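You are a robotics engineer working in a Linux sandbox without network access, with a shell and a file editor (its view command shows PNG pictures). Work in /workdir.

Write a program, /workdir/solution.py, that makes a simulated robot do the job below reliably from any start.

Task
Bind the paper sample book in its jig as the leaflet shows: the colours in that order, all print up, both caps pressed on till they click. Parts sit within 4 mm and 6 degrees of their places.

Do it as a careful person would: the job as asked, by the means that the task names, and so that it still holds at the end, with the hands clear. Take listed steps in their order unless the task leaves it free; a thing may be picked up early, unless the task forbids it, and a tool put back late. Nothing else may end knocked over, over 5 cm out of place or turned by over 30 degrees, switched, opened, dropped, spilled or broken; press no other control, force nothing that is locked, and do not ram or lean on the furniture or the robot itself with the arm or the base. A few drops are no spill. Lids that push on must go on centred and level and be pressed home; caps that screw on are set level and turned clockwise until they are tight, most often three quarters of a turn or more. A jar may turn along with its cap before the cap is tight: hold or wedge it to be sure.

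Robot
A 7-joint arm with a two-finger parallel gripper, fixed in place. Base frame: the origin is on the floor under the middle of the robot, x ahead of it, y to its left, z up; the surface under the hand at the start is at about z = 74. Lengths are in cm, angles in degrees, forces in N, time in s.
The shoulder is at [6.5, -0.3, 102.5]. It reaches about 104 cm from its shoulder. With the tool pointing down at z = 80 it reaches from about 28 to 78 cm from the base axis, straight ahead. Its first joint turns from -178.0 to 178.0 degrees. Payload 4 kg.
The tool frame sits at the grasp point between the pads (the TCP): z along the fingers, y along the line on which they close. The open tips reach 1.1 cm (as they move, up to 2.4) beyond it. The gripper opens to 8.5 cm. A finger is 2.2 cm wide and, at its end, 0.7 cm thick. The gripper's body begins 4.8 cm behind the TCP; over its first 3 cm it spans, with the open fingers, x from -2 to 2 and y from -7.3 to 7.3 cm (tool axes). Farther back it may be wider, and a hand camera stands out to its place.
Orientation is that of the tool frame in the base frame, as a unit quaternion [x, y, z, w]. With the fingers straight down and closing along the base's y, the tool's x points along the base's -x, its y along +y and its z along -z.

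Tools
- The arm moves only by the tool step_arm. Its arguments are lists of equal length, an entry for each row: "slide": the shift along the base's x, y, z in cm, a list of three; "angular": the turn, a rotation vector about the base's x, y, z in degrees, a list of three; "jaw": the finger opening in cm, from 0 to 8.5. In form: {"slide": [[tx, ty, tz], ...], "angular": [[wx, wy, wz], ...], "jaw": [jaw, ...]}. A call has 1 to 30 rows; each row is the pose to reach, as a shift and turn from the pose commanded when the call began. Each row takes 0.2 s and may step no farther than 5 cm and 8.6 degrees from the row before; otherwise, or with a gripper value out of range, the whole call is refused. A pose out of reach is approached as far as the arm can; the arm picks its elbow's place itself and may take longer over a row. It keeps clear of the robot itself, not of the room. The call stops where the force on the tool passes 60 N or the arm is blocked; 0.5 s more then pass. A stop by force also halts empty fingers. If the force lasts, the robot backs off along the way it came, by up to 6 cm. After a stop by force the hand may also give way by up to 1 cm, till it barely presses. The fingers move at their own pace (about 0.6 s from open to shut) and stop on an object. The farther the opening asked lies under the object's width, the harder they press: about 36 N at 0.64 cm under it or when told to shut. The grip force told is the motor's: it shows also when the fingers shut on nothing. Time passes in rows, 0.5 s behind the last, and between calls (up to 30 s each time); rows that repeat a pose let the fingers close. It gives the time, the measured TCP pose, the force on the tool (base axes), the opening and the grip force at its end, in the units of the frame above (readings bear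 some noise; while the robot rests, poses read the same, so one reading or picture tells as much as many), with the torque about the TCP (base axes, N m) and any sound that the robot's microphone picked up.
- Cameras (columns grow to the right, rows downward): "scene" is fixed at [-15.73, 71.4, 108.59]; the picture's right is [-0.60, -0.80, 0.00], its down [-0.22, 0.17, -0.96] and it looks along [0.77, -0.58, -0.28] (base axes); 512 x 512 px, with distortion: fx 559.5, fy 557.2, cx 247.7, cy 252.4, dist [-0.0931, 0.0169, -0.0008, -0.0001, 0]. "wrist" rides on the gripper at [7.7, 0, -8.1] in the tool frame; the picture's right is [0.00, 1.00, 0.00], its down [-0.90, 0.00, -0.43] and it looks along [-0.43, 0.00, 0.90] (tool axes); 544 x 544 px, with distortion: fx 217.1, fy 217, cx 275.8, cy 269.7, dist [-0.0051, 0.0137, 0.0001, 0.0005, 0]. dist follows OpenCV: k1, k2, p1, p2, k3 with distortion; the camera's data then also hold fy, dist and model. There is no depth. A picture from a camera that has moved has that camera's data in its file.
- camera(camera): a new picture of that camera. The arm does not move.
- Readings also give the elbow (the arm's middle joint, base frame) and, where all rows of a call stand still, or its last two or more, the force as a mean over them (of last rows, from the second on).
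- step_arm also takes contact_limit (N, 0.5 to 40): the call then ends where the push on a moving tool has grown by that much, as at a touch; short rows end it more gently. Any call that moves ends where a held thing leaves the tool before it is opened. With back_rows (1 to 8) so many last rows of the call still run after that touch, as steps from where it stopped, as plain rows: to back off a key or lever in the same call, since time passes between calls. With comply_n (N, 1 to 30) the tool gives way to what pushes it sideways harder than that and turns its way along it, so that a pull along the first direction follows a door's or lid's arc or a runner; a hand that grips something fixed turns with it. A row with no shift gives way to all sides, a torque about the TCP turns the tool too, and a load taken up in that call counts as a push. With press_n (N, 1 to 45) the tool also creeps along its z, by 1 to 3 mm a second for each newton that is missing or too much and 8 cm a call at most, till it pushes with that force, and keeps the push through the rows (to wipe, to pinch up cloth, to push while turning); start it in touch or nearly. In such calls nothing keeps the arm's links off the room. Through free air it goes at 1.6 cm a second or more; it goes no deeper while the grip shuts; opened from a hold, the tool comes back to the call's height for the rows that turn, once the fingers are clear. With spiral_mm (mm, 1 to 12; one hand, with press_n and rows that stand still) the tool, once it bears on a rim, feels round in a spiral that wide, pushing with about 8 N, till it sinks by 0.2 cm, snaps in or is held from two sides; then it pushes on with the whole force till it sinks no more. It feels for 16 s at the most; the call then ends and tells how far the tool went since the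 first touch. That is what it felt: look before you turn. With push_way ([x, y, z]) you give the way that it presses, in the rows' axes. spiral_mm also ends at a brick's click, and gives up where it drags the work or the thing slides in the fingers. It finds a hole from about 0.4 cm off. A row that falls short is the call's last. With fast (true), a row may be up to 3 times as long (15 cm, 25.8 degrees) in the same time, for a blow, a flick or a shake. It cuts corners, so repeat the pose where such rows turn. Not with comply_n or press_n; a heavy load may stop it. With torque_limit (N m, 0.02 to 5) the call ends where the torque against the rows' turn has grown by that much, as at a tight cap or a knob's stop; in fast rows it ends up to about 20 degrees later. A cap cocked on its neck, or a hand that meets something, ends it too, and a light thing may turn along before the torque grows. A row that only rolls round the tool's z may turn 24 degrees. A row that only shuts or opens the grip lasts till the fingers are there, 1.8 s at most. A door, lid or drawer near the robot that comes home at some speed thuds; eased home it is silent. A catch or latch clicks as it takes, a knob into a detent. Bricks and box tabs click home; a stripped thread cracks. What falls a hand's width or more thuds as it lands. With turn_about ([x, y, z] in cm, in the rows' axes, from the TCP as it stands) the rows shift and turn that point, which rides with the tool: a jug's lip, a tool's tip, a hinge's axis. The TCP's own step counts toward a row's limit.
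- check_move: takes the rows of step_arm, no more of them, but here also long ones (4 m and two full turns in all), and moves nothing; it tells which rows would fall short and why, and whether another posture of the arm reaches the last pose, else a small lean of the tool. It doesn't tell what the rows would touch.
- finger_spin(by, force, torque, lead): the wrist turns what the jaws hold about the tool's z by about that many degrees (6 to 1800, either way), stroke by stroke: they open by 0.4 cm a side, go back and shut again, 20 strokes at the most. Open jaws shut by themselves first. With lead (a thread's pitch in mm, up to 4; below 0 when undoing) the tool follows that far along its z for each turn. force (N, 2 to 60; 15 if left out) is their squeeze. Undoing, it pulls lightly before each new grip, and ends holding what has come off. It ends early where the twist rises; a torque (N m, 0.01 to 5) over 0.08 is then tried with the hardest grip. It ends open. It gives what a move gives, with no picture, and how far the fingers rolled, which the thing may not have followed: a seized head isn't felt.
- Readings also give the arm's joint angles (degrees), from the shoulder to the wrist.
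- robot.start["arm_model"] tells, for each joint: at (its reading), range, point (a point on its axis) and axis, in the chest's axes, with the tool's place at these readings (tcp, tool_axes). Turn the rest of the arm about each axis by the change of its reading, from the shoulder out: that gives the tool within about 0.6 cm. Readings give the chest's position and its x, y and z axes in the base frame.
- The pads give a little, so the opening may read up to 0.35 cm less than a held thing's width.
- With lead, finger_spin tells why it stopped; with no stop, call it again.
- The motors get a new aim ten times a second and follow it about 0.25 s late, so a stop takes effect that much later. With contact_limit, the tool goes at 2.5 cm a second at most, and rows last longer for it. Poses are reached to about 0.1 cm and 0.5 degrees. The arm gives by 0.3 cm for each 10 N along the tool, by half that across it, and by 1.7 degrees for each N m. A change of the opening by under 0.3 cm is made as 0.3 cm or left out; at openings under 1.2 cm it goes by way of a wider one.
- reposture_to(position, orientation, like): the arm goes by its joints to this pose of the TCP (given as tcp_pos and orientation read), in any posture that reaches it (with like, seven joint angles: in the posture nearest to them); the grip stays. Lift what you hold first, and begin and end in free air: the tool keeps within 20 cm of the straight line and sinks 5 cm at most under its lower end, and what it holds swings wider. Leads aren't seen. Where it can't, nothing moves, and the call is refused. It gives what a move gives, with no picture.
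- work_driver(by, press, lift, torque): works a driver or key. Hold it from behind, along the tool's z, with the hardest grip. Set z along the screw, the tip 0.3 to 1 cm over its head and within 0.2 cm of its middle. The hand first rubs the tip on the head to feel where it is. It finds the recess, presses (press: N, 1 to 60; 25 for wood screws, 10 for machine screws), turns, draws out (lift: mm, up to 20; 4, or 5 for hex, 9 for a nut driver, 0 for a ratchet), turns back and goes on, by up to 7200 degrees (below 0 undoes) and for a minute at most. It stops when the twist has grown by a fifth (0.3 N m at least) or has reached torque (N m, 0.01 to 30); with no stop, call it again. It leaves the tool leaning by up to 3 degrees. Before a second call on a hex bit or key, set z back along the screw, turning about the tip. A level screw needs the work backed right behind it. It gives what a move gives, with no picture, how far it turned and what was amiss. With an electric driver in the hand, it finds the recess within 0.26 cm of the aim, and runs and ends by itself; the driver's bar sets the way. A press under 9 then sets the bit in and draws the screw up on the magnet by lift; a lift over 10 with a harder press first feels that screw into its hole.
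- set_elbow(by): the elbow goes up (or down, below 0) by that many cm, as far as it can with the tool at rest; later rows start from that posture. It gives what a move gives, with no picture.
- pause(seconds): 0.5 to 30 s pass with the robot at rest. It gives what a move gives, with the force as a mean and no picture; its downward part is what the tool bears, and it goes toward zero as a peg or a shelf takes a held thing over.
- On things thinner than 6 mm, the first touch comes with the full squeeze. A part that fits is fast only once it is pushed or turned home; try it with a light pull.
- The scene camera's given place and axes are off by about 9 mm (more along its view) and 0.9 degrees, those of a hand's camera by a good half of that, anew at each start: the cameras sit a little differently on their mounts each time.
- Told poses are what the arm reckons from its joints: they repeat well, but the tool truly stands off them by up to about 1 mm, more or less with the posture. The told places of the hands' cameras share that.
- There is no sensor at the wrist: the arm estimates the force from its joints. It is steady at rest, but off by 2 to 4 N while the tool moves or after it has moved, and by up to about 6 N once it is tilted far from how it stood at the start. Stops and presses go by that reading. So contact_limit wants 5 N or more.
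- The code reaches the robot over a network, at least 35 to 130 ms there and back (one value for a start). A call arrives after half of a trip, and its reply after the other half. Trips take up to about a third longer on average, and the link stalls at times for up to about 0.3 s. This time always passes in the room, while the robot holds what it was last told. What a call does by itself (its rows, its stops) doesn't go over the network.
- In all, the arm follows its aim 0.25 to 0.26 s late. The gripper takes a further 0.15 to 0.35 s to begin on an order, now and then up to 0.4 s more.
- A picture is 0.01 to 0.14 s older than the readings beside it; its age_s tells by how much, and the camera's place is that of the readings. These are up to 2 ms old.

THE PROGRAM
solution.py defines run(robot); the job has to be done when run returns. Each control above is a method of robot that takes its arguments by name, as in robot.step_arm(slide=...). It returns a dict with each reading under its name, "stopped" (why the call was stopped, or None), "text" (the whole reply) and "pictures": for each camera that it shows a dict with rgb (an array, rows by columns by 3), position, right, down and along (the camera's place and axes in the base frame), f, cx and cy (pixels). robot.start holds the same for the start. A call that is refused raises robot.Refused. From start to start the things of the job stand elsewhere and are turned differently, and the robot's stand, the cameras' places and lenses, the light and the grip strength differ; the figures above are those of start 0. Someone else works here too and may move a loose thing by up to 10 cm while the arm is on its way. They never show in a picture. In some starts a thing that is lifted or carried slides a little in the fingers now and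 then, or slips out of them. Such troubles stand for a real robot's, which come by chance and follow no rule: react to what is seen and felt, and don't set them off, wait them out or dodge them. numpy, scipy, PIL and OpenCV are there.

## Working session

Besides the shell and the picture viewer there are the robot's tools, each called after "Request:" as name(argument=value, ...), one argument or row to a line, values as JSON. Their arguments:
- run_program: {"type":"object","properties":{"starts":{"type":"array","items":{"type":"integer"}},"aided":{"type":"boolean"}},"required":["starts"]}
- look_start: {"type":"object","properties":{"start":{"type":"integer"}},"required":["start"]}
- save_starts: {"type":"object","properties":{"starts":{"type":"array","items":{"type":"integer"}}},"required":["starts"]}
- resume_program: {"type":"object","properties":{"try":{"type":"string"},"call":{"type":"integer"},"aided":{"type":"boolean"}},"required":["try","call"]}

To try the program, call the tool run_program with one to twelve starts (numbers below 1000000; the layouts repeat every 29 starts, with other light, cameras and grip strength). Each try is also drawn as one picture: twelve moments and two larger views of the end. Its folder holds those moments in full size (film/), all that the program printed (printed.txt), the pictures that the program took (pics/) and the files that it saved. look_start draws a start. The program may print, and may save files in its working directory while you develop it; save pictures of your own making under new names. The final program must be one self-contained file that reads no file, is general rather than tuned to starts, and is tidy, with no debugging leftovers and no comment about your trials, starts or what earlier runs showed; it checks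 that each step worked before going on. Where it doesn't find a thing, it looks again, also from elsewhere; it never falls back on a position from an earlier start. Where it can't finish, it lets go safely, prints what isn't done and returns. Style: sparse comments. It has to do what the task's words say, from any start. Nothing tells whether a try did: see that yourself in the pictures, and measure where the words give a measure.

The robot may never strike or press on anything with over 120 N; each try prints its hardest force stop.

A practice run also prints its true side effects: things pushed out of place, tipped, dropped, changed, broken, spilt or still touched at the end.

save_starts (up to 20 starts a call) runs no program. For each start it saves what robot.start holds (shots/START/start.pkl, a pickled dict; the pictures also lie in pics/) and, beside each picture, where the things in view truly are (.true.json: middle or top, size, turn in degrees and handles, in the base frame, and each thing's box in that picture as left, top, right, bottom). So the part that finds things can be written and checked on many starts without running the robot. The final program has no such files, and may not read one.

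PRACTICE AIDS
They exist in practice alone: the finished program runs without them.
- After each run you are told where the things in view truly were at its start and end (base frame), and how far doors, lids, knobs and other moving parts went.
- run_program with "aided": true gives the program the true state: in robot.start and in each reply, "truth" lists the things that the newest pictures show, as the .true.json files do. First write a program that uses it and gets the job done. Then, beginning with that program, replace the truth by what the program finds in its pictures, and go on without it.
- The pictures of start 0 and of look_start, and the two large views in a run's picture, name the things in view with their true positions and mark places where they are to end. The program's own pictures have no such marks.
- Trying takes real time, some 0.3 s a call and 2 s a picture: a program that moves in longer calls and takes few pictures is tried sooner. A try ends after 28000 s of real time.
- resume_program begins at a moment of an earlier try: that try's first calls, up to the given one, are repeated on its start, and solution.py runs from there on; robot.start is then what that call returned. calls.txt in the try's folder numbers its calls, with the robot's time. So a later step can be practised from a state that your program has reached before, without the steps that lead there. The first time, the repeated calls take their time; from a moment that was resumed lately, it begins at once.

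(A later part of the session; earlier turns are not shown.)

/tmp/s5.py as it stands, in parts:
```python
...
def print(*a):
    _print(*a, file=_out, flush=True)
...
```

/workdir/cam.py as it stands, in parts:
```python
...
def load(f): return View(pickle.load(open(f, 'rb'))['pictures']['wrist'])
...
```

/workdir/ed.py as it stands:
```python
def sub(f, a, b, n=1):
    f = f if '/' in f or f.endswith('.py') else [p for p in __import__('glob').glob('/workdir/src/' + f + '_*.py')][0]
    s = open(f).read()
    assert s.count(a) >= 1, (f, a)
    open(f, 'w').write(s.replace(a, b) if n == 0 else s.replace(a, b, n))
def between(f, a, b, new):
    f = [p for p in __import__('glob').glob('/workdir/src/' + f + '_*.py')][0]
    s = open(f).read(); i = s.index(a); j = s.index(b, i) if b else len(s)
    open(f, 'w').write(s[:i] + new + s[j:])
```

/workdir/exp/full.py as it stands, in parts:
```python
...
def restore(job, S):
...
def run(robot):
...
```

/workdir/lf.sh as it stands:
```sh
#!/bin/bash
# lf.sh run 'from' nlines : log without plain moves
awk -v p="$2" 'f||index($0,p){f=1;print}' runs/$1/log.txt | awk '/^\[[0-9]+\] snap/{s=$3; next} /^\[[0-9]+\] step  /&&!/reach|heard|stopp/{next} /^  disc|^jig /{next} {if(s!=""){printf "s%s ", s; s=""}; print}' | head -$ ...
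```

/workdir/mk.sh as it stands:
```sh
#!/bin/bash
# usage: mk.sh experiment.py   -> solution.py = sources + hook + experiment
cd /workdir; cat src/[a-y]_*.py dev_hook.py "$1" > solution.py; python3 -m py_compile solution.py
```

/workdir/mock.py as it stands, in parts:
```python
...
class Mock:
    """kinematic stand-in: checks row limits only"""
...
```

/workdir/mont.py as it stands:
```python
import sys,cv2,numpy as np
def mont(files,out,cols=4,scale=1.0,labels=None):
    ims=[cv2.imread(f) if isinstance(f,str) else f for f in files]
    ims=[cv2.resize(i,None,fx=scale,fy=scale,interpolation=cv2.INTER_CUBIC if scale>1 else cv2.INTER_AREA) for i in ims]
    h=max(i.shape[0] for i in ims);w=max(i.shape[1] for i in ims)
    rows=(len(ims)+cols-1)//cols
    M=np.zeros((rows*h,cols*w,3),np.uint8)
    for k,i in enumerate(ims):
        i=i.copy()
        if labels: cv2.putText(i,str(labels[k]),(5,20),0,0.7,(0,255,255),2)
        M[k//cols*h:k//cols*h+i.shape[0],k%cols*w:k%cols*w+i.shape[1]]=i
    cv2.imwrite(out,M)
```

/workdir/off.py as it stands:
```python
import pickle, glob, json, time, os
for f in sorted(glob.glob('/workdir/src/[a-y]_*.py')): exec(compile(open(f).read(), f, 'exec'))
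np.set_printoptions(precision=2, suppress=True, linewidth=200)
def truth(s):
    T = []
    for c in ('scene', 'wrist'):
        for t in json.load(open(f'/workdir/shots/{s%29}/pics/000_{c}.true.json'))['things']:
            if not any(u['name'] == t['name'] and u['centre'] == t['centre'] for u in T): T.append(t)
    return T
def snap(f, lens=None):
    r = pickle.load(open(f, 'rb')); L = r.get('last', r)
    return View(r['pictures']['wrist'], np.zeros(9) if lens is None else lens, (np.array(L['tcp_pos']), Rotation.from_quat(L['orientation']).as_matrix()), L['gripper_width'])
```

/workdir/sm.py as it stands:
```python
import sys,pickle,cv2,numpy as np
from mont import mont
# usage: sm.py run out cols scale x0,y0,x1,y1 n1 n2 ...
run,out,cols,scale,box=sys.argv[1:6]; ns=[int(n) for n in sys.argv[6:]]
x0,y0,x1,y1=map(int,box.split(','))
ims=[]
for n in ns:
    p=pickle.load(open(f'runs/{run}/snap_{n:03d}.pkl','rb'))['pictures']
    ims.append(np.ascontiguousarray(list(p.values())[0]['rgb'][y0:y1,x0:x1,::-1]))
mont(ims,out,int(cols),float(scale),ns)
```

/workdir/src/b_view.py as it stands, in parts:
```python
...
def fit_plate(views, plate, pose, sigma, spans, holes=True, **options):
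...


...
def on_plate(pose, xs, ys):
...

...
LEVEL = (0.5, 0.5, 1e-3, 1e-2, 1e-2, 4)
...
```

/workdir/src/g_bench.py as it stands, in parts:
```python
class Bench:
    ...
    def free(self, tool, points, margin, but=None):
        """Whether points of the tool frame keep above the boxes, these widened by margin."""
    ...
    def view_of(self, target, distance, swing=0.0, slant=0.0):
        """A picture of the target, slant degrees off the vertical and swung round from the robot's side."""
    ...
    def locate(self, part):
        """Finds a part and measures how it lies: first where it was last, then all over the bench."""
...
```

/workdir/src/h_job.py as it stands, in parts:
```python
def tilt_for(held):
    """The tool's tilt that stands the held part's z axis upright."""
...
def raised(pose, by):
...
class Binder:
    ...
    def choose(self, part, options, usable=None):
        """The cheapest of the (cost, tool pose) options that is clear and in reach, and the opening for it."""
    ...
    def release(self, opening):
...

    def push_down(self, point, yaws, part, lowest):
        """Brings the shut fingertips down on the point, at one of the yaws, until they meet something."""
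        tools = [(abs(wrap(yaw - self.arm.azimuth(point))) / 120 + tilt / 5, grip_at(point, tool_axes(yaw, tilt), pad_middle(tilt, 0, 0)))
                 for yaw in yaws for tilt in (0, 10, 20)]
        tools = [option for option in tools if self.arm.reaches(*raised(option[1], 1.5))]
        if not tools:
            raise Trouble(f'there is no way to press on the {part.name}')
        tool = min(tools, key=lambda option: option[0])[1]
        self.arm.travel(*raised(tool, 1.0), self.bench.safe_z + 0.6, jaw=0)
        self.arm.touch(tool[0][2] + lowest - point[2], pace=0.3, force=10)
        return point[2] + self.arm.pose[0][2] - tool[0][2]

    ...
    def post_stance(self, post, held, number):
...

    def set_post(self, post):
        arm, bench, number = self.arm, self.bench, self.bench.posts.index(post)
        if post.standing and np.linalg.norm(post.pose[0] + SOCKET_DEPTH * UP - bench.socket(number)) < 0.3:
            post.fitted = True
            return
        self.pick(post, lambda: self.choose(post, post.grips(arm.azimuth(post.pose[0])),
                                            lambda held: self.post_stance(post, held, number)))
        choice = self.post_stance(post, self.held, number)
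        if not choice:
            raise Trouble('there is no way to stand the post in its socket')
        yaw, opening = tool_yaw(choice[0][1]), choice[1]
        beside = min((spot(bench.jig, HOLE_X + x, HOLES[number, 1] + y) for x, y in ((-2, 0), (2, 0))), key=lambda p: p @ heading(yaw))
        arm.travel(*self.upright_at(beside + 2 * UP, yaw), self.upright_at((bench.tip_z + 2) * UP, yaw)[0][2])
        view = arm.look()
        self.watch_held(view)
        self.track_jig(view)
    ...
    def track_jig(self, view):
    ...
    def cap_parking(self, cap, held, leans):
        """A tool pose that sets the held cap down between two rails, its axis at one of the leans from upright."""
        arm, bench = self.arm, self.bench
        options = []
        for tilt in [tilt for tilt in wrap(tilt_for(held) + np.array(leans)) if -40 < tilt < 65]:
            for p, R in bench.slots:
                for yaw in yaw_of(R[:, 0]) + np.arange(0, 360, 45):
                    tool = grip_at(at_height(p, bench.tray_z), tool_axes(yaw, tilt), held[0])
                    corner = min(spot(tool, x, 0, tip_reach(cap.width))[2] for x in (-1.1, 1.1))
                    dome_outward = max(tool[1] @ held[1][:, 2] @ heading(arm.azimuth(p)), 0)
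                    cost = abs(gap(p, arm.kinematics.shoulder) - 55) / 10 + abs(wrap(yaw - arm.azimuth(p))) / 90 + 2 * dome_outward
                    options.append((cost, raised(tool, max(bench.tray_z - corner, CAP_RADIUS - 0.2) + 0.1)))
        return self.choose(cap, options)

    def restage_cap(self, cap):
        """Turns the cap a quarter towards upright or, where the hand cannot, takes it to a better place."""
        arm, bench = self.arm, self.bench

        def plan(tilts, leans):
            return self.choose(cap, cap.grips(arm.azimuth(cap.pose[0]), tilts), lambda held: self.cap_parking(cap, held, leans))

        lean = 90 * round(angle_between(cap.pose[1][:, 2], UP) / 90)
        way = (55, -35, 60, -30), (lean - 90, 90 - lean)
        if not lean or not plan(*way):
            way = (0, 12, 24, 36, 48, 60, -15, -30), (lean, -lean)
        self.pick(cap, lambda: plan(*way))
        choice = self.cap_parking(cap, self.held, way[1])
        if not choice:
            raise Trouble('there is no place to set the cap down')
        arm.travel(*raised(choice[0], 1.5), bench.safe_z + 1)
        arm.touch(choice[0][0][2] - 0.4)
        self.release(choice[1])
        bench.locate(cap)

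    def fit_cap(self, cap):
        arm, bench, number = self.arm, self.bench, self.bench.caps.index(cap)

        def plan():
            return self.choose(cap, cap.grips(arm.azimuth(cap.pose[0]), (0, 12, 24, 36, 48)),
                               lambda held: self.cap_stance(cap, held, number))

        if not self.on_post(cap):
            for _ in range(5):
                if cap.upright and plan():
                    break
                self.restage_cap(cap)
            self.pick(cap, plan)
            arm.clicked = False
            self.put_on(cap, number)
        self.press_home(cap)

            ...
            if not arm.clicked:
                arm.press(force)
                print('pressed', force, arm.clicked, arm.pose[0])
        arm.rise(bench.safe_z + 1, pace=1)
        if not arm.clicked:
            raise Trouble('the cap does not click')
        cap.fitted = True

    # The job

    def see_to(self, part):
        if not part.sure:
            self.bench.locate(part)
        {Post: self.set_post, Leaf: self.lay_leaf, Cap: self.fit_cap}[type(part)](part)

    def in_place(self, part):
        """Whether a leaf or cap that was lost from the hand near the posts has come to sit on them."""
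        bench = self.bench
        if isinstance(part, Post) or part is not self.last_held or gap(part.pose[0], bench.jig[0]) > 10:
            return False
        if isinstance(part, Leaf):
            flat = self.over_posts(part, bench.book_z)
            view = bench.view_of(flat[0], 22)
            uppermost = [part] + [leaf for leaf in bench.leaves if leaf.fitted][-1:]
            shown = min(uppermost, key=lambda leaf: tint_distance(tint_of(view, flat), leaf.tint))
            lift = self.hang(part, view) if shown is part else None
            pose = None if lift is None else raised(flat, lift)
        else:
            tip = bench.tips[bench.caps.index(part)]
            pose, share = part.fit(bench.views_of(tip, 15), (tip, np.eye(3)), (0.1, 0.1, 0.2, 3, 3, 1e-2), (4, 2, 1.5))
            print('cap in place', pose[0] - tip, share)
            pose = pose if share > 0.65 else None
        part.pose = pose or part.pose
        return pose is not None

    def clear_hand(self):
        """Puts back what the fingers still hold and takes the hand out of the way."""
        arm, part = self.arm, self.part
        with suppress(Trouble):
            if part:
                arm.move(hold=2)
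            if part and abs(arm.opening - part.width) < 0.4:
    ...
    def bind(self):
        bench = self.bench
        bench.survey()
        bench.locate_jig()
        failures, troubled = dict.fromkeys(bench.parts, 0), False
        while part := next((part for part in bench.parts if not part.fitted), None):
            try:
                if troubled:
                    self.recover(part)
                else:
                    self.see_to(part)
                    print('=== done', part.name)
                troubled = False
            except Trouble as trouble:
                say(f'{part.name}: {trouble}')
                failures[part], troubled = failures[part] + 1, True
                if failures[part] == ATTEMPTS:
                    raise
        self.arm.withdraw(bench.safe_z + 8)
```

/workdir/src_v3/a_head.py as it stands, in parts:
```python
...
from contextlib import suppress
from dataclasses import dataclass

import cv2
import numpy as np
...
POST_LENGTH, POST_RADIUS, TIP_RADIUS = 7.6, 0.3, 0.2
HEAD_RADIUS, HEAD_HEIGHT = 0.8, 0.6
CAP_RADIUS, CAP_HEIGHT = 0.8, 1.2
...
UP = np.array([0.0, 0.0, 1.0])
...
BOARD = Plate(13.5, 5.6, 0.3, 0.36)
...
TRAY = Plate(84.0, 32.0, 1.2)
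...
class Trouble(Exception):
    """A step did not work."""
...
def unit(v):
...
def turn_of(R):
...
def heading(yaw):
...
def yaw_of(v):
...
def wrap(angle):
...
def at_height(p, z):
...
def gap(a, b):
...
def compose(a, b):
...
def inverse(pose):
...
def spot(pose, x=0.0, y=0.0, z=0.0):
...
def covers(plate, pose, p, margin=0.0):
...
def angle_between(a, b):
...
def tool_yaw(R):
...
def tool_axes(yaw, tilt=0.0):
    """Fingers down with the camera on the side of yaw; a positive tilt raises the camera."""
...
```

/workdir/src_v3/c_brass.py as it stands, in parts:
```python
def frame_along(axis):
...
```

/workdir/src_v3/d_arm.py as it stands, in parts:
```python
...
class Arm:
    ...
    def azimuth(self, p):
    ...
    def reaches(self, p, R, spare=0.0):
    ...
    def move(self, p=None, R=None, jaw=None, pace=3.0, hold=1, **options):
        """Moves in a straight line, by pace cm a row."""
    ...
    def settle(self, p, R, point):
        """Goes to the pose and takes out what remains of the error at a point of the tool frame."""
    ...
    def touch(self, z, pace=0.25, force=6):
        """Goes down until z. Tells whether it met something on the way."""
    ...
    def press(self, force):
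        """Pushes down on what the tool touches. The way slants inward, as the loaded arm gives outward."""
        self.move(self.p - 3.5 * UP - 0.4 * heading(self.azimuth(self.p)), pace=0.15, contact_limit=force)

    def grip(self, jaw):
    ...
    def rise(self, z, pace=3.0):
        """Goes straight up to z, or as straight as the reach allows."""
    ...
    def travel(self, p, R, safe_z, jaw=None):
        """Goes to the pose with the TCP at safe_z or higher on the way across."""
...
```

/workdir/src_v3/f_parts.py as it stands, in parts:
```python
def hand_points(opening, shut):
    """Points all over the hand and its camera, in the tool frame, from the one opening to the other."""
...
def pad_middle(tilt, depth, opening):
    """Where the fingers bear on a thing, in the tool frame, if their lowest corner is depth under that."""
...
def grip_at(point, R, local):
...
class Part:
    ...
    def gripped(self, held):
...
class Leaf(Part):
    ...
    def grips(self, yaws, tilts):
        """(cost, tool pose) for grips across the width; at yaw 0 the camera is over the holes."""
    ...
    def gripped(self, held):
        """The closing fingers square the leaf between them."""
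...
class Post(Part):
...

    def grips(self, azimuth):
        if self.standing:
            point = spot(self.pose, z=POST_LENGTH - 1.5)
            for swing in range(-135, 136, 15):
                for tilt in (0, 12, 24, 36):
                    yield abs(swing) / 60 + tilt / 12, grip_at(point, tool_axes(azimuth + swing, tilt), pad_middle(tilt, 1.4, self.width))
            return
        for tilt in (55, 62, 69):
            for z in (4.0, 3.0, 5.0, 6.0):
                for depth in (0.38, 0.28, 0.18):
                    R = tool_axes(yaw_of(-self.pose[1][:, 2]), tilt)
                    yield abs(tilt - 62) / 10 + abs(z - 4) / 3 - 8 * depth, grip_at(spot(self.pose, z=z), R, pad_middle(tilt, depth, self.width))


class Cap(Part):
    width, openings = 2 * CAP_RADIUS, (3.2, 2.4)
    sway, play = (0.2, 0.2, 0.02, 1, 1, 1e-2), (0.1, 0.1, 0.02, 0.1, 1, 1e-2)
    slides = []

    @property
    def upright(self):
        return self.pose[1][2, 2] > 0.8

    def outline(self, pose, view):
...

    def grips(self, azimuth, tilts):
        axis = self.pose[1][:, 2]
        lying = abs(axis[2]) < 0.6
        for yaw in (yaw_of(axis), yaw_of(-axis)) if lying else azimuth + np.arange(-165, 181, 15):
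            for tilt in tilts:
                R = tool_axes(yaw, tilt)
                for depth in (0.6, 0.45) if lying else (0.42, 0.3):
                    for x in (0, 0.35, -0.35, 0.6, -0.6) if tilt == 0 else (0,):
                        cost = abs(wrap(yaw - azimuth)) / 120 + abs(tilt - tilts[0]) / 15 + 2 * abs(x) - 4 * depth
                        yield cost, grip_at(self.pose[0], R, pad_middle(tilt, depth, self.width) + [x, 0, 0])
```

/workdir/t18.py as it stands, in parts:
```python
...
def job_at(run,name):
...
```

```bash
cd /workdir && ./lf.sh 020_start28 '=== begin second cap' 24; ./lf.sh 020_start25 '=== begin first post' 40
```

```text
=== begin second cap 483
s109 cap shares [0.63 0.62 0.45 0.7  0.78 0.44 0.53 0.52 0.38 0.76 0.8  0.38 0.6  0.59] [51.84 -5.79 74.56] [-0.65 -0.76  0.07]
s110 bore [(0.1), (-1.3245142)] True [51.89 -5.73 74.79] [ 0.67  0.74 -0.  ] 0.6819529958069325
second cap: there is no way to grip the second cap
=== begin second cap 499
s113 cap shares [0.61 0.6  0.45 0.72 0.79 0.46 0.56 0.42 0.4  0.68 0.78 0.42 0.63 0.47] [51.87 -5.79 74.81] [ 0.61  0.78 -0.09]
s114 bore [(0.1), (-0.19528663)] True [51.79 -5.87 74.76] [-0.69 -0.73  0.  ] 0.725
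second cap: there is no way to grip the second cap
=== begin second cap 515
s117 cap shares [0.66 0.66 0.42 0.65 0.79 0.37 0.6  0.46 0.38 0.68 0.78 0.37 0.59 0.45] [51.88 -5.79 74.86] [ 0.6   0.8  -0.09]
s118 bore [(0.1), (-0.21480906)] True [51.79 -5.86 74.76] [-0.68 -0.74  0.  ] 0.75625
second cap: there is no way to grip the second cap
=== begin second cap 531
s121 cap shares [0.65 0.65 0.41 0.71 0.78 0.37 0.49 0.5  0.42 0.79 0.86 0.38 0.65 0.5 ] [51.83 -5.81 74.62] [-0.64 -0.77  0.06]
s122 bore [(0.1), (-1.4457052)] True [51.92 -5.72 74.79] [ 0.69  0.72 -0.  ] 0.7193362228572369
second cap: there is no way to grip the second cap
=== begin second cap 547
s125 cap shares [0.66 0.63 0.45 0.8  0.78 0.45 0.61 0.59 0.42 0.82 0.78 0.47 0.62 0.49] [51.82 -5.81 74.6 ] [-0.76 -0.64  0.12]
s126 bore [(0.1), (-1.2832377)] True [51.92 -5.71 74.77] [0.71 0.71 0.  ] 0.7908590078353882
second cap: there is no way to grip the second cap
FAILED there is no way to grip the second cap
lens [ 0.26 -0.26 -0.41  0.04 -0.14 -0.21 -0.06  0.33 -0.08] floor 73.98044118022378
=== begin first post 49
s21 post shares [0.98 0.46 0.41 0.41 0.42] [63.04 -0.55 75.19] [-0. -0.  1.]
s22 confirm first post [63.06 -0.55 75.19] [ 0.02 -0.   -0.  ] [-0.07  0.08  0.  ] 0.86
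s23 confirm first post [63.08 -0.57 75.19] [ 0.03 -0.02 -0.  ] [-0.05  0.15  0.  ] 0.9
[67] {cl: 8} 100.8 [63.12, -0.53, 82.31] yaw -0.6 tilt -0.1 F [-0.6, 0.1, 0.6] w 2.63 0.1  
[70]  105.1 [63.1, -0.47, 93.56] yaw -0.6 tilt 0.1 F [0.0, 0.1, 0.6] w 0.0 31.2 stopped in row 5: the held thing left the tool; the commanded pose is now the measured one 
first post: it slipped out of the fingers
=== begin first post 72
s26 post shares [0.4  0.84 0.85 0.84 0.86] [63.21 -0.75 76.31] [ 0.74 -0.67 -0.1 ]
first post: there is no way to grip the first post
=== begin first post 82
s29 post shares [0.37 0.84 0.84 0.85 0.85] [63.21 -0.77 76.33] [ 0.74 -0.66 -0.11]
first post: there is no way to grip the first post
=== begin first post 92
s32 post shares [0.39 0.87 0.87 0.86 0.87] [63.21 -0.76 76.32] [ 0.74 -0.66 -0.11]
first post: there is no way to grip the first post
=== begin first post 103
s35 post shares [0.47 0.82 0.82 0.82 0.82] [63.22 -0.76 76.27] [ 0.74 -0.67 -0.09]
first post: there is no way to grip the first post
FAILED there is no way to grip the first post
lens [-0.31  0.31  0.81 -0.28 -0.33 -0.18  0.    0.03  0.09] floor 73.970725412008
```

```bash
cd /workdir && python3 sm.py 020_start28 v/a.png 4 0.55 0,0,544,544 4 107 108 110; python3 sm.py 020_start25 v/b.png 4 0.55 0,0,544,544 23 24 25 26; python3 - <<'E'
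import cv2,numpy as np
a,b=cv2.imread('/workdir/v/a.png'),cv2.imread('/workdir/v/b.png'); cv2.imwrite('/workdir/v/c.png',np.vstack([a,b]))
exec(open('/workdir/off.py').read())
for s in range(29):
    T=truth(s); print(s,[(t['centre']) for t in T if 'cap' in t['name']],[(t['centre'][:2]) for t in T if 'post' in t['name'] and 'holder' not in t['name']],[t['centre'] for t in T if 'jig' in t['name']])
E
```

```text
0 [[74.1, -21.8, 74.6], [67.0, 0.0, 75.8]] [[62.3, 0.1], [66.5, -4.2], [74.1, -21.8], [67.0, 0.0]] [[53.5, 16.7, 76.3]]
1 [[77.7, -17.6, 75.8], [75.2, -6.3, 75.8]] [[65.8, -3.5], [70.1, -7.7], [77.7, -17.6], [75.2, -6.3]] [[68.2, 18.9, 76.3]]
2 [[60.1, 1.4, 75.8]] [[65.8, 3.6], [70.1, -0.6], [60.1, 1.4]] [[65.0, 32.2, 76.2]]
3 [[74.7, 29.8, 75.8], [54.1, 14.8, 75.8]] [[62.3, 7.1], [66.5, 2.9], [74.7, 29.8], [54.1, 14.8]] [[58.2, 32.5, 76.3]]
4 [[52.8, 15.6, 75.8], [63.6, -2.3, 75.8]] [[62.3, 7.1], [66.5, 2.9], [52.8, 15.6], [63.6, -2.3]] [[63.1, 31.2, 76.3]]
5 [[61.5, -2.7, 74.8], [34.3, 23.8, 74.6]] [[55.2, 14.2], [59.5, 10.0], [61.5, -2.7], [34.3, 23.8]] [[57.9, 38.7, 76.3]]
6 [[84.7, -10.9, 74.8], [74.7, -9.9, 74.6]] [[65.8, 10.7], [70.1, 6.4], [84.7, -10.9], [74.7, -9.9]] [[59.8, 30.1, 76.3]]
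7 [[76.7, -0.3, 75.8], [62.0, 8.8, 75.8]] [[65.8, 3.6], [70.1, -0.6], [76.7, -0.3], [62.0, 8.8]] [[60.4, 24.3, 76.3]]
8 [[79.0, 29.4, 74.8], [57.0, 4.1, 75.8]] [[55.2, 14.2], [59.5, 10.0], [79.0, 29.4], [57.0, 4.1]] [[47.7, 23.3, 76.3]]
9 [[48.5, 15.3, 75.8], [52.8, 18.0, 75.8]] [[62.3, 7.1], [66.5, 2.9], [48.5, 15.3], [52.8, 18.0]] [[68.5, 29.1, 76.2]]
10 [[50.7, 11.4, 75.8], [68.4, -4.8, 75.8]] [[55.2, 14.2], [59.5, 10.0], [50.7, 11.4], [68.4, -4.8]] [[46.1, 27.2, 76.3]]
11 [[64.9, -8.1, 75.8], [74.8, -6.7, 74.8]] [[51.7, 10.7], [55.9, 6.4], [64.9, -8.1], [74.8, -6.7]] [[40.2, 23.3, 76.3]]
12 [[63.5, 19.7, 75.8], [62.5, -1.4, 75.8]] [[62.3, 7.1], [66.5, 2.9], [63.5, 19.7], [62.5, -1.4]] [[67.8, 32.7, 76.2]]
13 [[62.9, -14.1, 75.8], [66.1, -11.2, 75.8]] [[58.8, -3.5], [63.0, -7.7], [62.9, -14.1], [66.1, -11.2]] [[54.0, 15.8, 76.3]]
14 [[92.7, 12.4, 75.8], [66.4, 9.1, 75.8]] [[62.3, 7.1], [66.5, 2.9], [92.7, 12.4], [66.4, 9.1]] [[67.1, 34.3, 76.3]]
15 [[77.7, -18.0, 74.6], [63.9, 18.5, 75.8]] [[65.8, 3.6], [70.1, -0.6], [77.7, -18.0], [63.9, 18.5]] [[54.4, 9.6, 76.3]]
16 [[56.4, -6.4, 74.6], [72.7, -12.2, 74.6]] [[55.2, 7.1], [59.5, 2.9], [56.4, -6.4], [72.7, -12.2]] [[44.4, 18.4, 76.3]]
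17 [[85.4, -9.3, 75.8], [69.5, 5.6, 75.8]] [[69.4, 0.1], [73.6, -4.2], [85.4, -9.3], [69.5, 5.6]] [[62.5, 9.6, 76.3]]
18 [[70.4, -15.1, 75.8], [74.7, -9.2, 75.8]] [[65.8, -3.5], [70.1, -7.7], [70.4, -15.1], [74.7, -9.2]] [[67.7, 24.8, 76.2]]
19 [[46.2, 3.7, 75.8], [67.2, -14.0, 75.8]] [[51.7, 3.6], [55.9, -0.6], [46.2, 3.7], [67.2, -14.0]] [[42.3, 17.5, 76.3]]
20 [[58.1, -3.9, 75.8], [51.8, 4.8, 75.8]] [[55.2, 7.1], [59.5, 2.9], [58.1, -3.9], [51.8, 4.8]] [[46.4, 27.0, 76.3]]
21 [[64.1, 11.2, 75.8], [77.4, -9.1, 75.8]] [[62.3, 7.1], [66.5, 2.9], [64.1, 11.2], [77.4, -9.1]] [[53.5, 17.4, 76.3]]
22 [[84.4, -9.4, 75.8], [60.7, 9.8, 75.8]] [[65.8, 3.6], [70.1, -0.6], [84.4, -9.4], [60.7, 9.8]] [[56.6, 22.3, 76.3]]
23 [[55.1, -4.0, 75.8], [65.7, -17.6, 75.8]] [[55.2, 0.1], [59.5, -4.2], [55.1, -4.0], [65.7, -17.6]] [[50.6, 15.4, 76.3]]
24 [[56.9, 10.3, 75.8], [64.2, 4.9, 75.8]] [[58.8, 3.6], [63.0, -0.6], [56.9, 10.3], [64.2, 4.9]] [[47.7, 20.6, 76.3]]
25 [[59.5, -4.0, 75.8], [57.8, 13.6, 75.8]] [[58.8, 3.6], [63.0, -0.6], [59.5, -4.0], [57.8, 13.6]] [[62.0, 27.1, 76.3]]
26 [[59.6, -11.0, 75.8], [86.3, 4.9, 75.8]] [[58.8, -3.5], [63.0, -7.7], [59.6, -11.0], [86.3, 4.9]] [[48.9, 14.1, 76.3]]
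27 [[57.3, 0.6, 75.8], [69.9, -17.3, 74.6]] [[58.8, 3.6], [63.0, -0.6], [57.3, 0.6], [69.9, -17.3]] [[53.2, 20.2, 76.3]]
28 [[51.8, -5.9, 74.8], [84.9, 6.3, 75.8]] [[58.8, -3.5], [63.0, -7.7], [51.8, -5.9], [84.9, 6.3]] [[49.9, 10.3, 76.3]]
```

View /workdir/v/c.png

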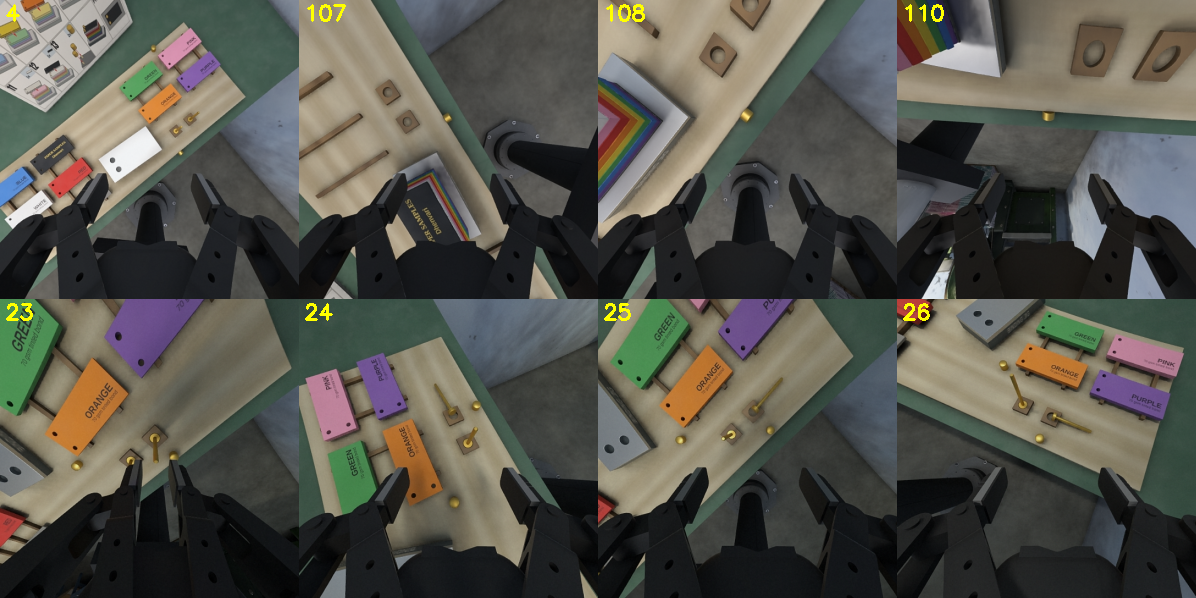

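```bash
cd /workdir && cat mock.py | head -40; cat > t21.py <<'E'
exec(open('t18.py').read().split("if __name__")[0])
job,cap=job_at('020_start28','second cap'); b=job.bench; arm=job.arm
for pose in [(np.array([51.89,-5.73,74.79]),frame_along(np.array([0.67,0.74,0]))),(np.array([51.79,-5.87,74.76]),frame_along(unit(np.array([-0.69,-0.73,0]))))]:
    cap.pose=pose; print('tray local',spot(inverse(b.tray),*pose[0]))
    for cost,tool in cap.grips(arm.azimuth(pose[0]),(55,-35,60,-30,0,12,24,36,48,-15)):
        print(round(tool_yaw(tool[1])),round(np.degrees(np.arcsin(tool[1][2,0]))),round(cost,1),[b.free(tool,hand_points(2.4,1.6),m,but=cap) for m in (0.3,0.1,0,-0.2)],arm.reaches(*tool),end=' | ')
E
python3 t21.py | sed 's/True/T/g; s/False/F/g; s/np.//g'
```

```text
exec(open('off.py').read())
class Mock:
    """kinematic stand-in: checks row limits only"""
    def __init__(s, start):
        s.start = pickle.load(open(f'shots/{start}/start.pkl', 'rb')); s.p = np.array(s.start['tcp_pos']); s.R = Rotation.from_quat(s.start['orientation']).as_matrix()
        s.K = Kinematics(s.start); s.q7 = s.start['joint angles'][6]; s.t = 0
    def step_arm(s, slide, angular, jaw, **kw):
        assert 1 <= len(slide) <= 30
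        lp, lR = s.p, s.R
        for d, w in zip(slide, angular):
            p, R = s.p + d, turn(w) @ s.R
            assert np.linalg.norm(p - lp) <= 5 and np.linalg.norm(turn_of(R @ lR.T)) <= 8.6
            s.q7 += wrap(tool_yaw(R) - yaw_of(p - WRIST * R[:, 2] - s.K.shoulder) - s.q7)
            lp, lR = p, R
        s.p, s.R = lp, lR; s.t += 0.2 * len(slide) + .5
        return {'text': '', 'stopped': None, 'tcp_pos': s.p, 'orientation': Rotation.from_matrix(s.R).as_quat(), 'gripper_width': jaw[-1], 'joint angles': [0] * 6 + [s.q7]}
if __name__ == '__main__':
    m = Mock(5); a = Arm(m); b = Bench(a); a.look = lambda: None
    for centre in (np.array([37.2, 46.4, 76.6]), np.array([30.5, 39.7, 76.2]), np.array([41.1, 36.1, 76.2])):
      for distance, swing, slant in ((20, 0, -30), (20, 0, 25), (20, 70, -10), (22, 90, 25), (20, 145, -10), (32, 145, -5), (32, -60, -5), (22, -90, 25), (20, -145, -10), (20, -70, -30)):
        t = time.time(); b.view_of(centre, distance + 2, swing, slant); print(a.p, round(tool_yaw(a.R)), round(np.degrees(np.arcsin(a.R[2, 0]))), m.K.posture(a.p, a.R).round(), round(m.t), round(time.time() - t, 2))Traceback (most recent call last):
  File "/workdir/t21.py", line 1, in <module>
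    exec(open('t18.py').read().split("if __name__")[0])
    ~~~~^^^^^^^^^^^^^^^^^^^^^^^^^^^^^^^^^^^^^^^^^^^^^^^
  File "<string>", line 1
    exec(open('mock.py').read().split("
                                      ^
SyntaxError: unterminated string literal (detected at line 1)
```

```bash
cd /workdir && cat > jb.py <<'E'
exec(open('mock.py').read().split("if __name__")[0]); exec(open('exp/full.py').read().split('RESUME = None')[0])
import sys
def job_at(run,name):
    job=Binder(Mock(int(run.split('start')[1])%29)); S=pickle.load(open(f'runs/{run}/state.pkl','rb'))['states'][name][1]; restore(job,S)
    return job,[p for p in job.bench.parts if p.name==name][0]
def desc(c): return c and (c[0][0],round(tool_yaw(c[0][1])),round(np.degrees(np.arcsin(c[0][1][2,0]))),c[1])
E
sed -i "1s/.*/exec(open('jb.py').read())/" t21.py; python3 t21.py | sed 's/True/T/g; s/False/F/g; s/np\.//g'
```

```text
tray local [-13.79  16.48  -0.39]
48 55 -1.9 [F, F, F, F] T | 48 55 -1.3 [F, F, F, T] T | 48 -35 4.1 [F, F, F, F] T | 48 -35 4.7 [F, F, F, F] T | 48 60 -1.6 [F, F, F, F] T | 48 60 -1.0 [F, F, F, F] T | 48 -30 3.7 [F, F, F, F] T | 48 -30 4.3 [F, F, F, F] T | 48 0 1.7 [F, F, F, F] T | 48 0 2.4 [F, F, F, F] T | 48 0 2.4 [F, F, F, F] T | 48 0 2.9 [F, F, F, T] T | 48 0 2.9 [F, F, F, F] T | 48 0 2.3 [F, F, F, F] T | 48 0 3.0 [F, F, F, F] T | 48 0 3.0 [F, F, F, F] T | 48 0 3.5 [F, F, F, T] T | 48 0 3.5 [F, F, F, F] T | 48 12 0.9 [F, F, F, F] T | 48 12 1.5 [F, F, F, F] T | 48 24 0.1 [F, F, F, F] T | 48 24 0.7 [F, F, F, F] T | 48 36 -0.7 [F, F, F, F] T | 48 36 -0.1 [F, F, F, F] T | 48 48 -1.5 [F, F, F, T] T | 48 48 -0.9 [F, F, F, T] T | 48 -15 2.7 [F, F, F, F] T | 48 -15 3.3 [F, F, F, F] T | -132 55 -1.4 [F, F, F, F] T | -132 55 -0.8 [F, F, F, T] T | -132 -35 4.6 [F, F, F, F] T | -132 -35 5.2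 [F, F, F, F] T | -132 60 -1.0 [F, F, F, F] T | -132 60 -0.4 [F, F, F, F] T | -132 -30 4.3 [F, F, F, F] T | -132 -30 4.9 [F, F, F, F] T | -132 0 2.3 [F, F, F, F] T | -132 0 3.0 [F, F, F, F] T | -132 0 3.0 [F, F, F, F] T | -132 0 3.5 [F, F, F, F] T | -132 0 3.5 [F, F, F, T] T | -132 0 2.9 [F, F, F, F] T | -132 0 3.6 [F, F, F, F] T | -132 0 3.6 [F, F, F, F] T | -132 0 4.1 [F, F, F, F] T | -132 0 4.1 [F, F, F, T] T | -132 12 1.5 [F, F, F, F] T | -132 12 2.1 [F, F, F, F] T | -132 24 0.7 [F, F, F, F] T | -132 24 1.3 [F, F, F, F] T | -132 36 -0.1 [F, F, F, F] T | -132 36 0.5 [F, F, F, F] T | -132 48 -0.9 [F, F, F, T] T | -132 48 -0.3 [F, F, F, T] T | -132 -15 3.3 [F, F, F, F] T | -132 -15 3.9 [F, F, F, F] T | tray local [-13.82  16.65  -0.42]
-133 55 -1.3 [F, F, F, F] T | -133 55 -0.7 [F, F, T, T] T | -133 -35 4.7 [F, F, F, F] T | -133 -35 5.3 [F, F, F, F] T | -133 60 -1.0 [F, F, F, F] T | -133 60 -0.4 [F, F, F, F] T | -133 -30 4.3 [F, F, F, F] T | -133 -30 4.9 [F, F, F, F] T | -133 0 2.3 [F, F, F, F] T | -133 0 3.0 [F, F, F, F] T | -133 0 3.0 [F, F, F, T] T | -133 0 3.5 [F, F, F, F] T | -133 0 3.5 [F, F, T, T] T | -133 0 2.9 [F, F, F, F] T | -133 0 3.6 [F, F, F, F] T | -133 0 3.6 [F, F, F, T] T | -133 0 4.1 [F, F, F, F] T | -133 0 4.1 [F, F, T, T] T | -133 12 1.5 [F, F, F, F] T | -133 12 2.1 [F, F, F, F] T | -133 24 0.7 [F, F, F, F] T | -133 24 1.3 [F, F, F, T] T | -133 36 -0.1 [F, F, F, T] T | -133 36 0.5 [F, F, F, T] T | -133 48 -0.9 [F, F, T, T] T | -133 48 -0.3 [F, F, T, T] T | -133 -15 3.3 [F, F, F, F] T | -133 -15 3.9 [F, F, F, F] T | 47 55 -2.0 [F, F, F, T] T | 47 55 -1.4 [F, F, T, T] T | 47 -35 4.0 [F, F, F, F] T | 47 -35 4.6 [F, F, F, F] T | 47 60 -1.6 [F, F, F, T] T | 47 60 -1.0 [F, F, F, T] T | 47 -30 3.7 [F, F, F, F] T | 47 -30 4.3 [F, F, F, F] T | 47 0 1.7 [F, F,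 F, F] T | 47 0 2.4 [F, F, F, T] T | 47 0 2.4 [F, F, F, F] T | 47 0 2.9 [F, F, T, T] T | 47 0 2.9 [F, F, F, F] T | 47 0 2.3 [F, F, F, F] T | 47 0 3.0 [F, F, F, T] T | 47 0 3.0 [F, F, F, F] T | 47 0 3.5 [F, F, T, T] T | 47 0 3.5 [F, F, F, F] T | 47 12 0.9 [F, F, F, F] T | 47 12 1.5 [F, F, F, F] T | 47 24 0.1 [F, F, F, F] T | 47 24 0.7 [F, F, F, F] T | 47 36 -0.7 [F, F, F, F] T | 47 36 -0.1 [F, F, F, F] T | 47 48 -1.5 [F, F, T, T] T | 47 48 -0.9 [F, F, T, T] T | 47 -15 2.7 [F, F, F, F] T | 47 -15 3.3 [F, F, F, F] T | 
```

```bash
cd /workdir && python3 - <<'E'
from ed import *
between('f','    def grips(self, azimuth):\n        if self.standing','class Cap','''    def grips(self, azimuth, tilts):
        """(cost, tool pose) for grips on the shaft; tilts are those for a lying post, the best first."""
        if self.standing:
            point = spot(self.pose, z=POST_LENGTH - 1.5)
            for swing, tilt in product(range(-135, 136, 15), (0, 12, 24, 36)):
                yield abs(swing) / 60 + tilt / 12, grip_at(point, tool_axes(azimuth + swing, tilt), pad_middle(tilt, 1.4, self.width))
            return
        for way, tilt, z, depth in product((-1, 1), tilts, (2.2, 3, 4, 5, 6), (0.38, 0.28, 0.18)):
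            R = tool_axes(yaw_of(way * self.pose[1][:, 2]), tilt)
            cost = tilts.index(tilt) / 2 + abs(z - 4) / 3 - 12 * depth
            yield cost, grip_at(spot(self.pose, z=z), R, pad_middle(tilt, depth, self.width))


''')
between('f','    def grips(self, azimuth, tilts):\n        axis = self.pose',None,'''    def grips(self, azimuth, tilts, any_way=False):
        """(cost, tool pose); with any_way, a lying cap may also be taken off its middle or by its ends."""
        axis = self.pose[1][:, 2]
        if abs(axis[2]) < 0.6:
            yaws = [(6 * (swing % 180 > 0), yaw_of(axis) + swing) for swing in range(0, 360, 90 if any_way else 180)]
            depths, shifts = (0.6, 0.45), (0, 0.3, 0.6, 0.9) if any_way else (0,)
        else:
            yaws, depths, shifts = [(0, azimuth + swing) for swing in range(-165, 181, 15)], (0.42, 0.3), (0, 0.35, 0.6)
        for (cost, yaw), tilt, depth, shift in product(yaws, tilts, depths, shifts):
            cost += abs(wrap(yaw - azimuth)) / 120 + abs(tilt - tilts[0]) / 15 + 2 * shift - 4 * depth
            for x in {shift, -shift} if tilt == 0 or shift == 0 or (any_way and shift < 0.7) else ():
                yield cost, grip_at(self.pose[0] + x * heading(yaw), tool_axes(yaw, tilt), pad_middle(tilt, depth, self.width))
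''')
sub('f',"width, openings = 2 * CAP_RADIUS, (3.2, 2.4)","width, openings = CAP_RADIUS + CAP_HEIGHT / 2, (3.2, 2.4)")
sub('a',"from dataclasses import dataclass\n","from dataclasses import dataclass\nfrom itertools import product\n")
sub('h','''    def push_down(self''','''    def set_down(self, choice):
        """Sets the held post or cap down at the chosen tool pose and looks how it has come to lie."""
        arm, part = self.arm, self.part
        if not choice:
            raise Trouble(f'there is no place to set the {part.name} down')
        arm.travel(*raised(choice[0], 1.5), self.bench.safe_z + 1)
        arm.touch(choice[0][0][2] - 0.4)
        self.release(choice[1])
        self.bench.locate(part)

    def push_down(self''')
sub('h','''    def set_post(self, post):
        arm, bench, number = self.arm, self.bench, self.bench.posts.index(post)
        if post.standing''','''    def post_parking(self, post, plan):
        """A tool pose that lays the held post on a free patch of the tray, from where plan() can take it."""
        arm, bench, held = self.arm, self.bench, self.held
        tilt = min(wrap(tilt_for(held) + np.array([93, -93])), key=abs)
        body = held[0] + np.outer(np.linspace(0, POST_LENGTH, 9), held[1][:, 2])
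        options = []
        for p, swing in product(on_plate(bench.tray, np.linspace(-35, 35, 29), np.linspace(-12.5, 12.5, 11)), range(0, 360, 30)):
            tool = grip_at(p + (HEAD_RADIUS + 0.1) * UP, tool_axes(arm.azimuth(p) + swing, tilt), held[0])
            cost = angle_between(tool[1] @ held[1][:, 2], -heading(arm.azimuth(p))) / 40 + abs(gap(p, arm.kinematics.shoulder) - 64) / 8
            if cost < 3 and covers(TRAY, bench.tray, spot(tool, *body[-1]), -2.5) and bench.free(raised(tool, -0.2), body, 2, but=post):
                options.append((cost, tool))
        for _, tool in sorted(options, key=lambda option: option[0])[:40]:
            choice, post.pose = self.choose(post, [(0, tool)]), compose(tool, held)
            if choice and plan():
                return choice
        return None

    def set_post(self, post):
        arm, bench, number = self.arm, self.bench, self.bench.posts.index(post)

        def plan():
            return self.choose(post, post.grips(arm.azimuth(post.pose[0]), (62, 55, 69, -30, -37)),
                               lambda held: self.post_stance(post, held, number))

        if post.standing''')
sub('h','''        self.pick(post, lambda: self.choose(post, post.grips(arm.azimuth(post.pose[0])),
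                                            lambda held: self.post_stance(post, held, number)))
''','''        if not post.standing and not plan():
            self.pick(post, lambda: self.choose(post, post.grips(None, (0, 15, 30, -15, 45, -30, 58))))
            self.set_down(self.post_parking(post, plan))
        self.pick(post, plan)
''')
between('h','    def restage_cap','    def fit_cap','''    def restage_cap(self, cap):
        """Turns the cap a quarter towards upright or, where the hand cannot, takes it to a better place."""
        def plan():
            grips = cap.grips(self.arm.azimuth(cap.pose[0]), tilts, any_way)
            return self.choose(cap, grips, lambda held: self.cap_parking(cap, held, leans))

        lean = 90 * round(angle_between(cap.pose[1][:, 2], UP) / 90)
        tilts, leans, any_way = (55, -35, 60, -30), (lean - 90, 90 - lean), False
        if not lean or not plan():
            tilts, leans, any_way = (0, 12, 24, 36, 48, 60, -15, -30), (lean, -lean), True
        self.pick(cap, plan)
        self.set_down(self.cap_parking(cap, self.held, leans))

''')
sub('h',"        for tilt in [tilt for tilt in wrap(tilt_for(held) + np.array(leans)) if -40 < tilt < 65]:\n",
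"""        by_its_ends = abs(held[1][1, 2]) > 0.7
        for tilt in [0] if by_its_ends else [tilt for tilt in wrap(tilt_for(held) + np.array(leans)) if -40 < tilt < 65]:
""")
sub('d','self.move(self.p - 3.5 * UP - 0.4 * heading(self.azimuth(self.p)), pace=0.15, contact_limit=force)','self.move(self.p - 3.5 * UP - 0.6 * heading(self.azimuth(self.p)), pace=0.15, contact_limit=force)')
sub('h','''    # The job
''','''    # The job

    def square_book(self):
        """Pressing on the caps may shear the pile: takes its top between the fingers and draws it back over the jig."""
        arm, bench, board = self.arm, self.bench, self.bench.leaves[-1]
        for tries_left in (2, 1, 0):
            view = bench.view_of(board.pose[0], 30)
            self.track_jig(view)
            board.pose, share = fit_plate([view], BOARD, board.pose, LEVEL, (5, 3, 1.5), holes=False)
            home = at_height(bench.jig[0], board.pose[0][2]), bench.jig[1]
            print('square', spot(inverse(home), *board.pose[0]), turn_of(board.pose[1] @ home[1].T), share)
            if share < 0.5:
                raise Trouble('the title board does not show on the book')
            if gap(home[0], board.pose[0]) < (0.18 if tries_left else 0.4):
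                return
            grips = [(cost, raised(tool, -1)) for cost, tool in board.grips((0, 180), (0, 12, 24, 36))]
            tool = next((tool for _, tool in sorted(grips, key=lambda grip: grip[0]) if arm.reaches(*raised(tool, 4), spare=1)), None)
            if not tool or not tries_left:
                raise Trouble('the book does not sit square in the jig')
            arm.travel(*raised(tool, 4), bench.safe_z + 1, jaw=board.openings[0])
            if not arm.touch(tool[0][2], pace=0.5, force=8):
                arm.grip(board.squeeze)
                arm.settle(*compose(home, compose(inverse(board.pose), tool)), np.zeros(3))
                arm.grip(board.openings[0])
            arm.rise(bench.safe_z + 1, pace=1.5)
''')
sub('h','''                    raise
        self.arm.withdraw''','''                    raise
        self.square_book()
        self.arm.withdraw''')
E
cat > t21.py <<'E'
exec(open('jb.py').read())
class Stop(Exception): pass
def show(job):
    def pick(part,plan):
        t=time.time(); c=plan(); print('pick',desc(c),round(time.time()-t,1))
        if not c: raise Stop
        job.part,part.in_hand=part,True; job.held=part.gripped(compose(inverse(c[0]),part.pose))
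        if plan.__name__=='plan' and 'restage' not in plan.__qualname__: raise Stop
    def set_down(c):
        part=job.part; print('down',desc(c))
        if not c: raise Stop
        part.pose=compose(c[0],job.held); part.in_hand=False; job.part=None; print('   ',part.pose[0],part.pose[1][:,2])
    job.pick,job.set_down=pick,set_down
if __name__=='__main__':
  for pose in [(np.array([51.89,-5.73,74.79]),frame_along(np.array([0.67,0.74,0]))),(np.array([51.79,-5.87,74.76]),frame_along(unit(np.array([-0.69,-0.73,0])))),(np.array([51.69,-5.97,74.76]),frame_along(unit(np.array([0.7,-0.7,0]))))]:
    job,cap=job_at('020_start28','second cap'); cap.pose=pose; show(job); t=time.time()
    try: job.fit_cap(cap)
    except Stop: print(round(time.time()-t,1))
  for ax in ([0.74,-0.67,-0.1],[-0.7,-0.7,-0.1],[1,0,-0.1],[0,-1,-.1]):
    job,post=job_at('020_start25','first post'); post.pose=np.array([63.21,-0.75,76.31]),frame_along(unit(np.array(ax))); show(job); t=time.time()
    try: job.set_post(post)
    except Stop: print(round(time.time()-t,1))
E
python3 t21.py
```

```text
pick (array([51.29, -6.4 , 76.65]), 48, 0, 2.4) 0.1
down (array([48.03, 34.85, 77.74]), 135, 0, 3.2)
    [47.4  35.49 75.88] [-0.71  0.71  0.  ]
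pick (array([46.58, 36.31, 77.59]), -45, 55, 3.2) 0.0
down (array([34.89, 48.03, 77.93]), 135, -35, 3.2)
    [36.1  46.81 76.76] [0. 0. 1.]
pick (array([36.1 , 46.81, 78.8 ]), 57, 0, 3.2) 0.0
0.2
pick (array([51.17, -6.52, 76.62]), 47, 0, 2.4) 0.0
down (array([46.76, 34.86, 77.74]), 45, 0, 3.2)
    [47.4  35.49 75.88] [-0.71 -0.71  0.  ]
pick (array([46.96, 35.05, 77.96]), -135, -30, 3.2) 0.3
down (array([36.1 , 44.74, 77.46]), 90, 60, 3.2)
    [36.1  46.81 76.84] [0. 0. 1.]
pick (array([36.1 , 46.81, 78.88]), 57, 0, 3.2) 0.0
0.8
pick (array([51.05, -6.61, 76.62]), 45, 0, 3.2) 0.1
down (array([35.47, 46.18, 77.74]), 45, 0, 3.2)
    [36.1  46.81 75.88] [ 0.71 -0.71  0.  ]
pick (array([36.93, 45.99, 77.59]), 135, 55, 3.2) 0.0
down (array([34.89, 48.03, 77.93]), 135, -35, 3.2)
    [36.1  46.81 76.76] [-0. -0.  1.]
pick (array([36.1 , 46.81, 78.8 ]), 57, 0, 3.2) 0.0
0.3
pick (array([66.16, -3.42, 77.98]), 138, 0, 2.6) 0.0
down (array([55.84, 33.06, 77.93]), 34, -3, 2.6)
    [59.08 35.21 76.07] [-0.83 -0.55 -0.05]
pick (array([54.72, 32.32, 77.79]), 34, 55, 2.6) 0.0
3.0
pick (array([60.68, -3.28, 77.83]), 45, 62, 2.6) 0.0
0.1
pick (array([67.19, -0.75, 77.99]), -180, 0, 2.6) 0.0
down (array([55.84, 33.06, 77.93]), 34, -3, 2.6)
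    [59.08 35.21 76.07] [-0.83 -0.55 -0.05]
pick (array([54.72, 32.32, 77.79]), 34, 55, 2.6) 0.0
1.8
pick (array([63.21, -6.12, 77.66]), 90, 62, 2.6) 0.0
0.0
```

```bash
cd /workdir && ./mk.sh exp/full.py
```

```text
(no output)
```

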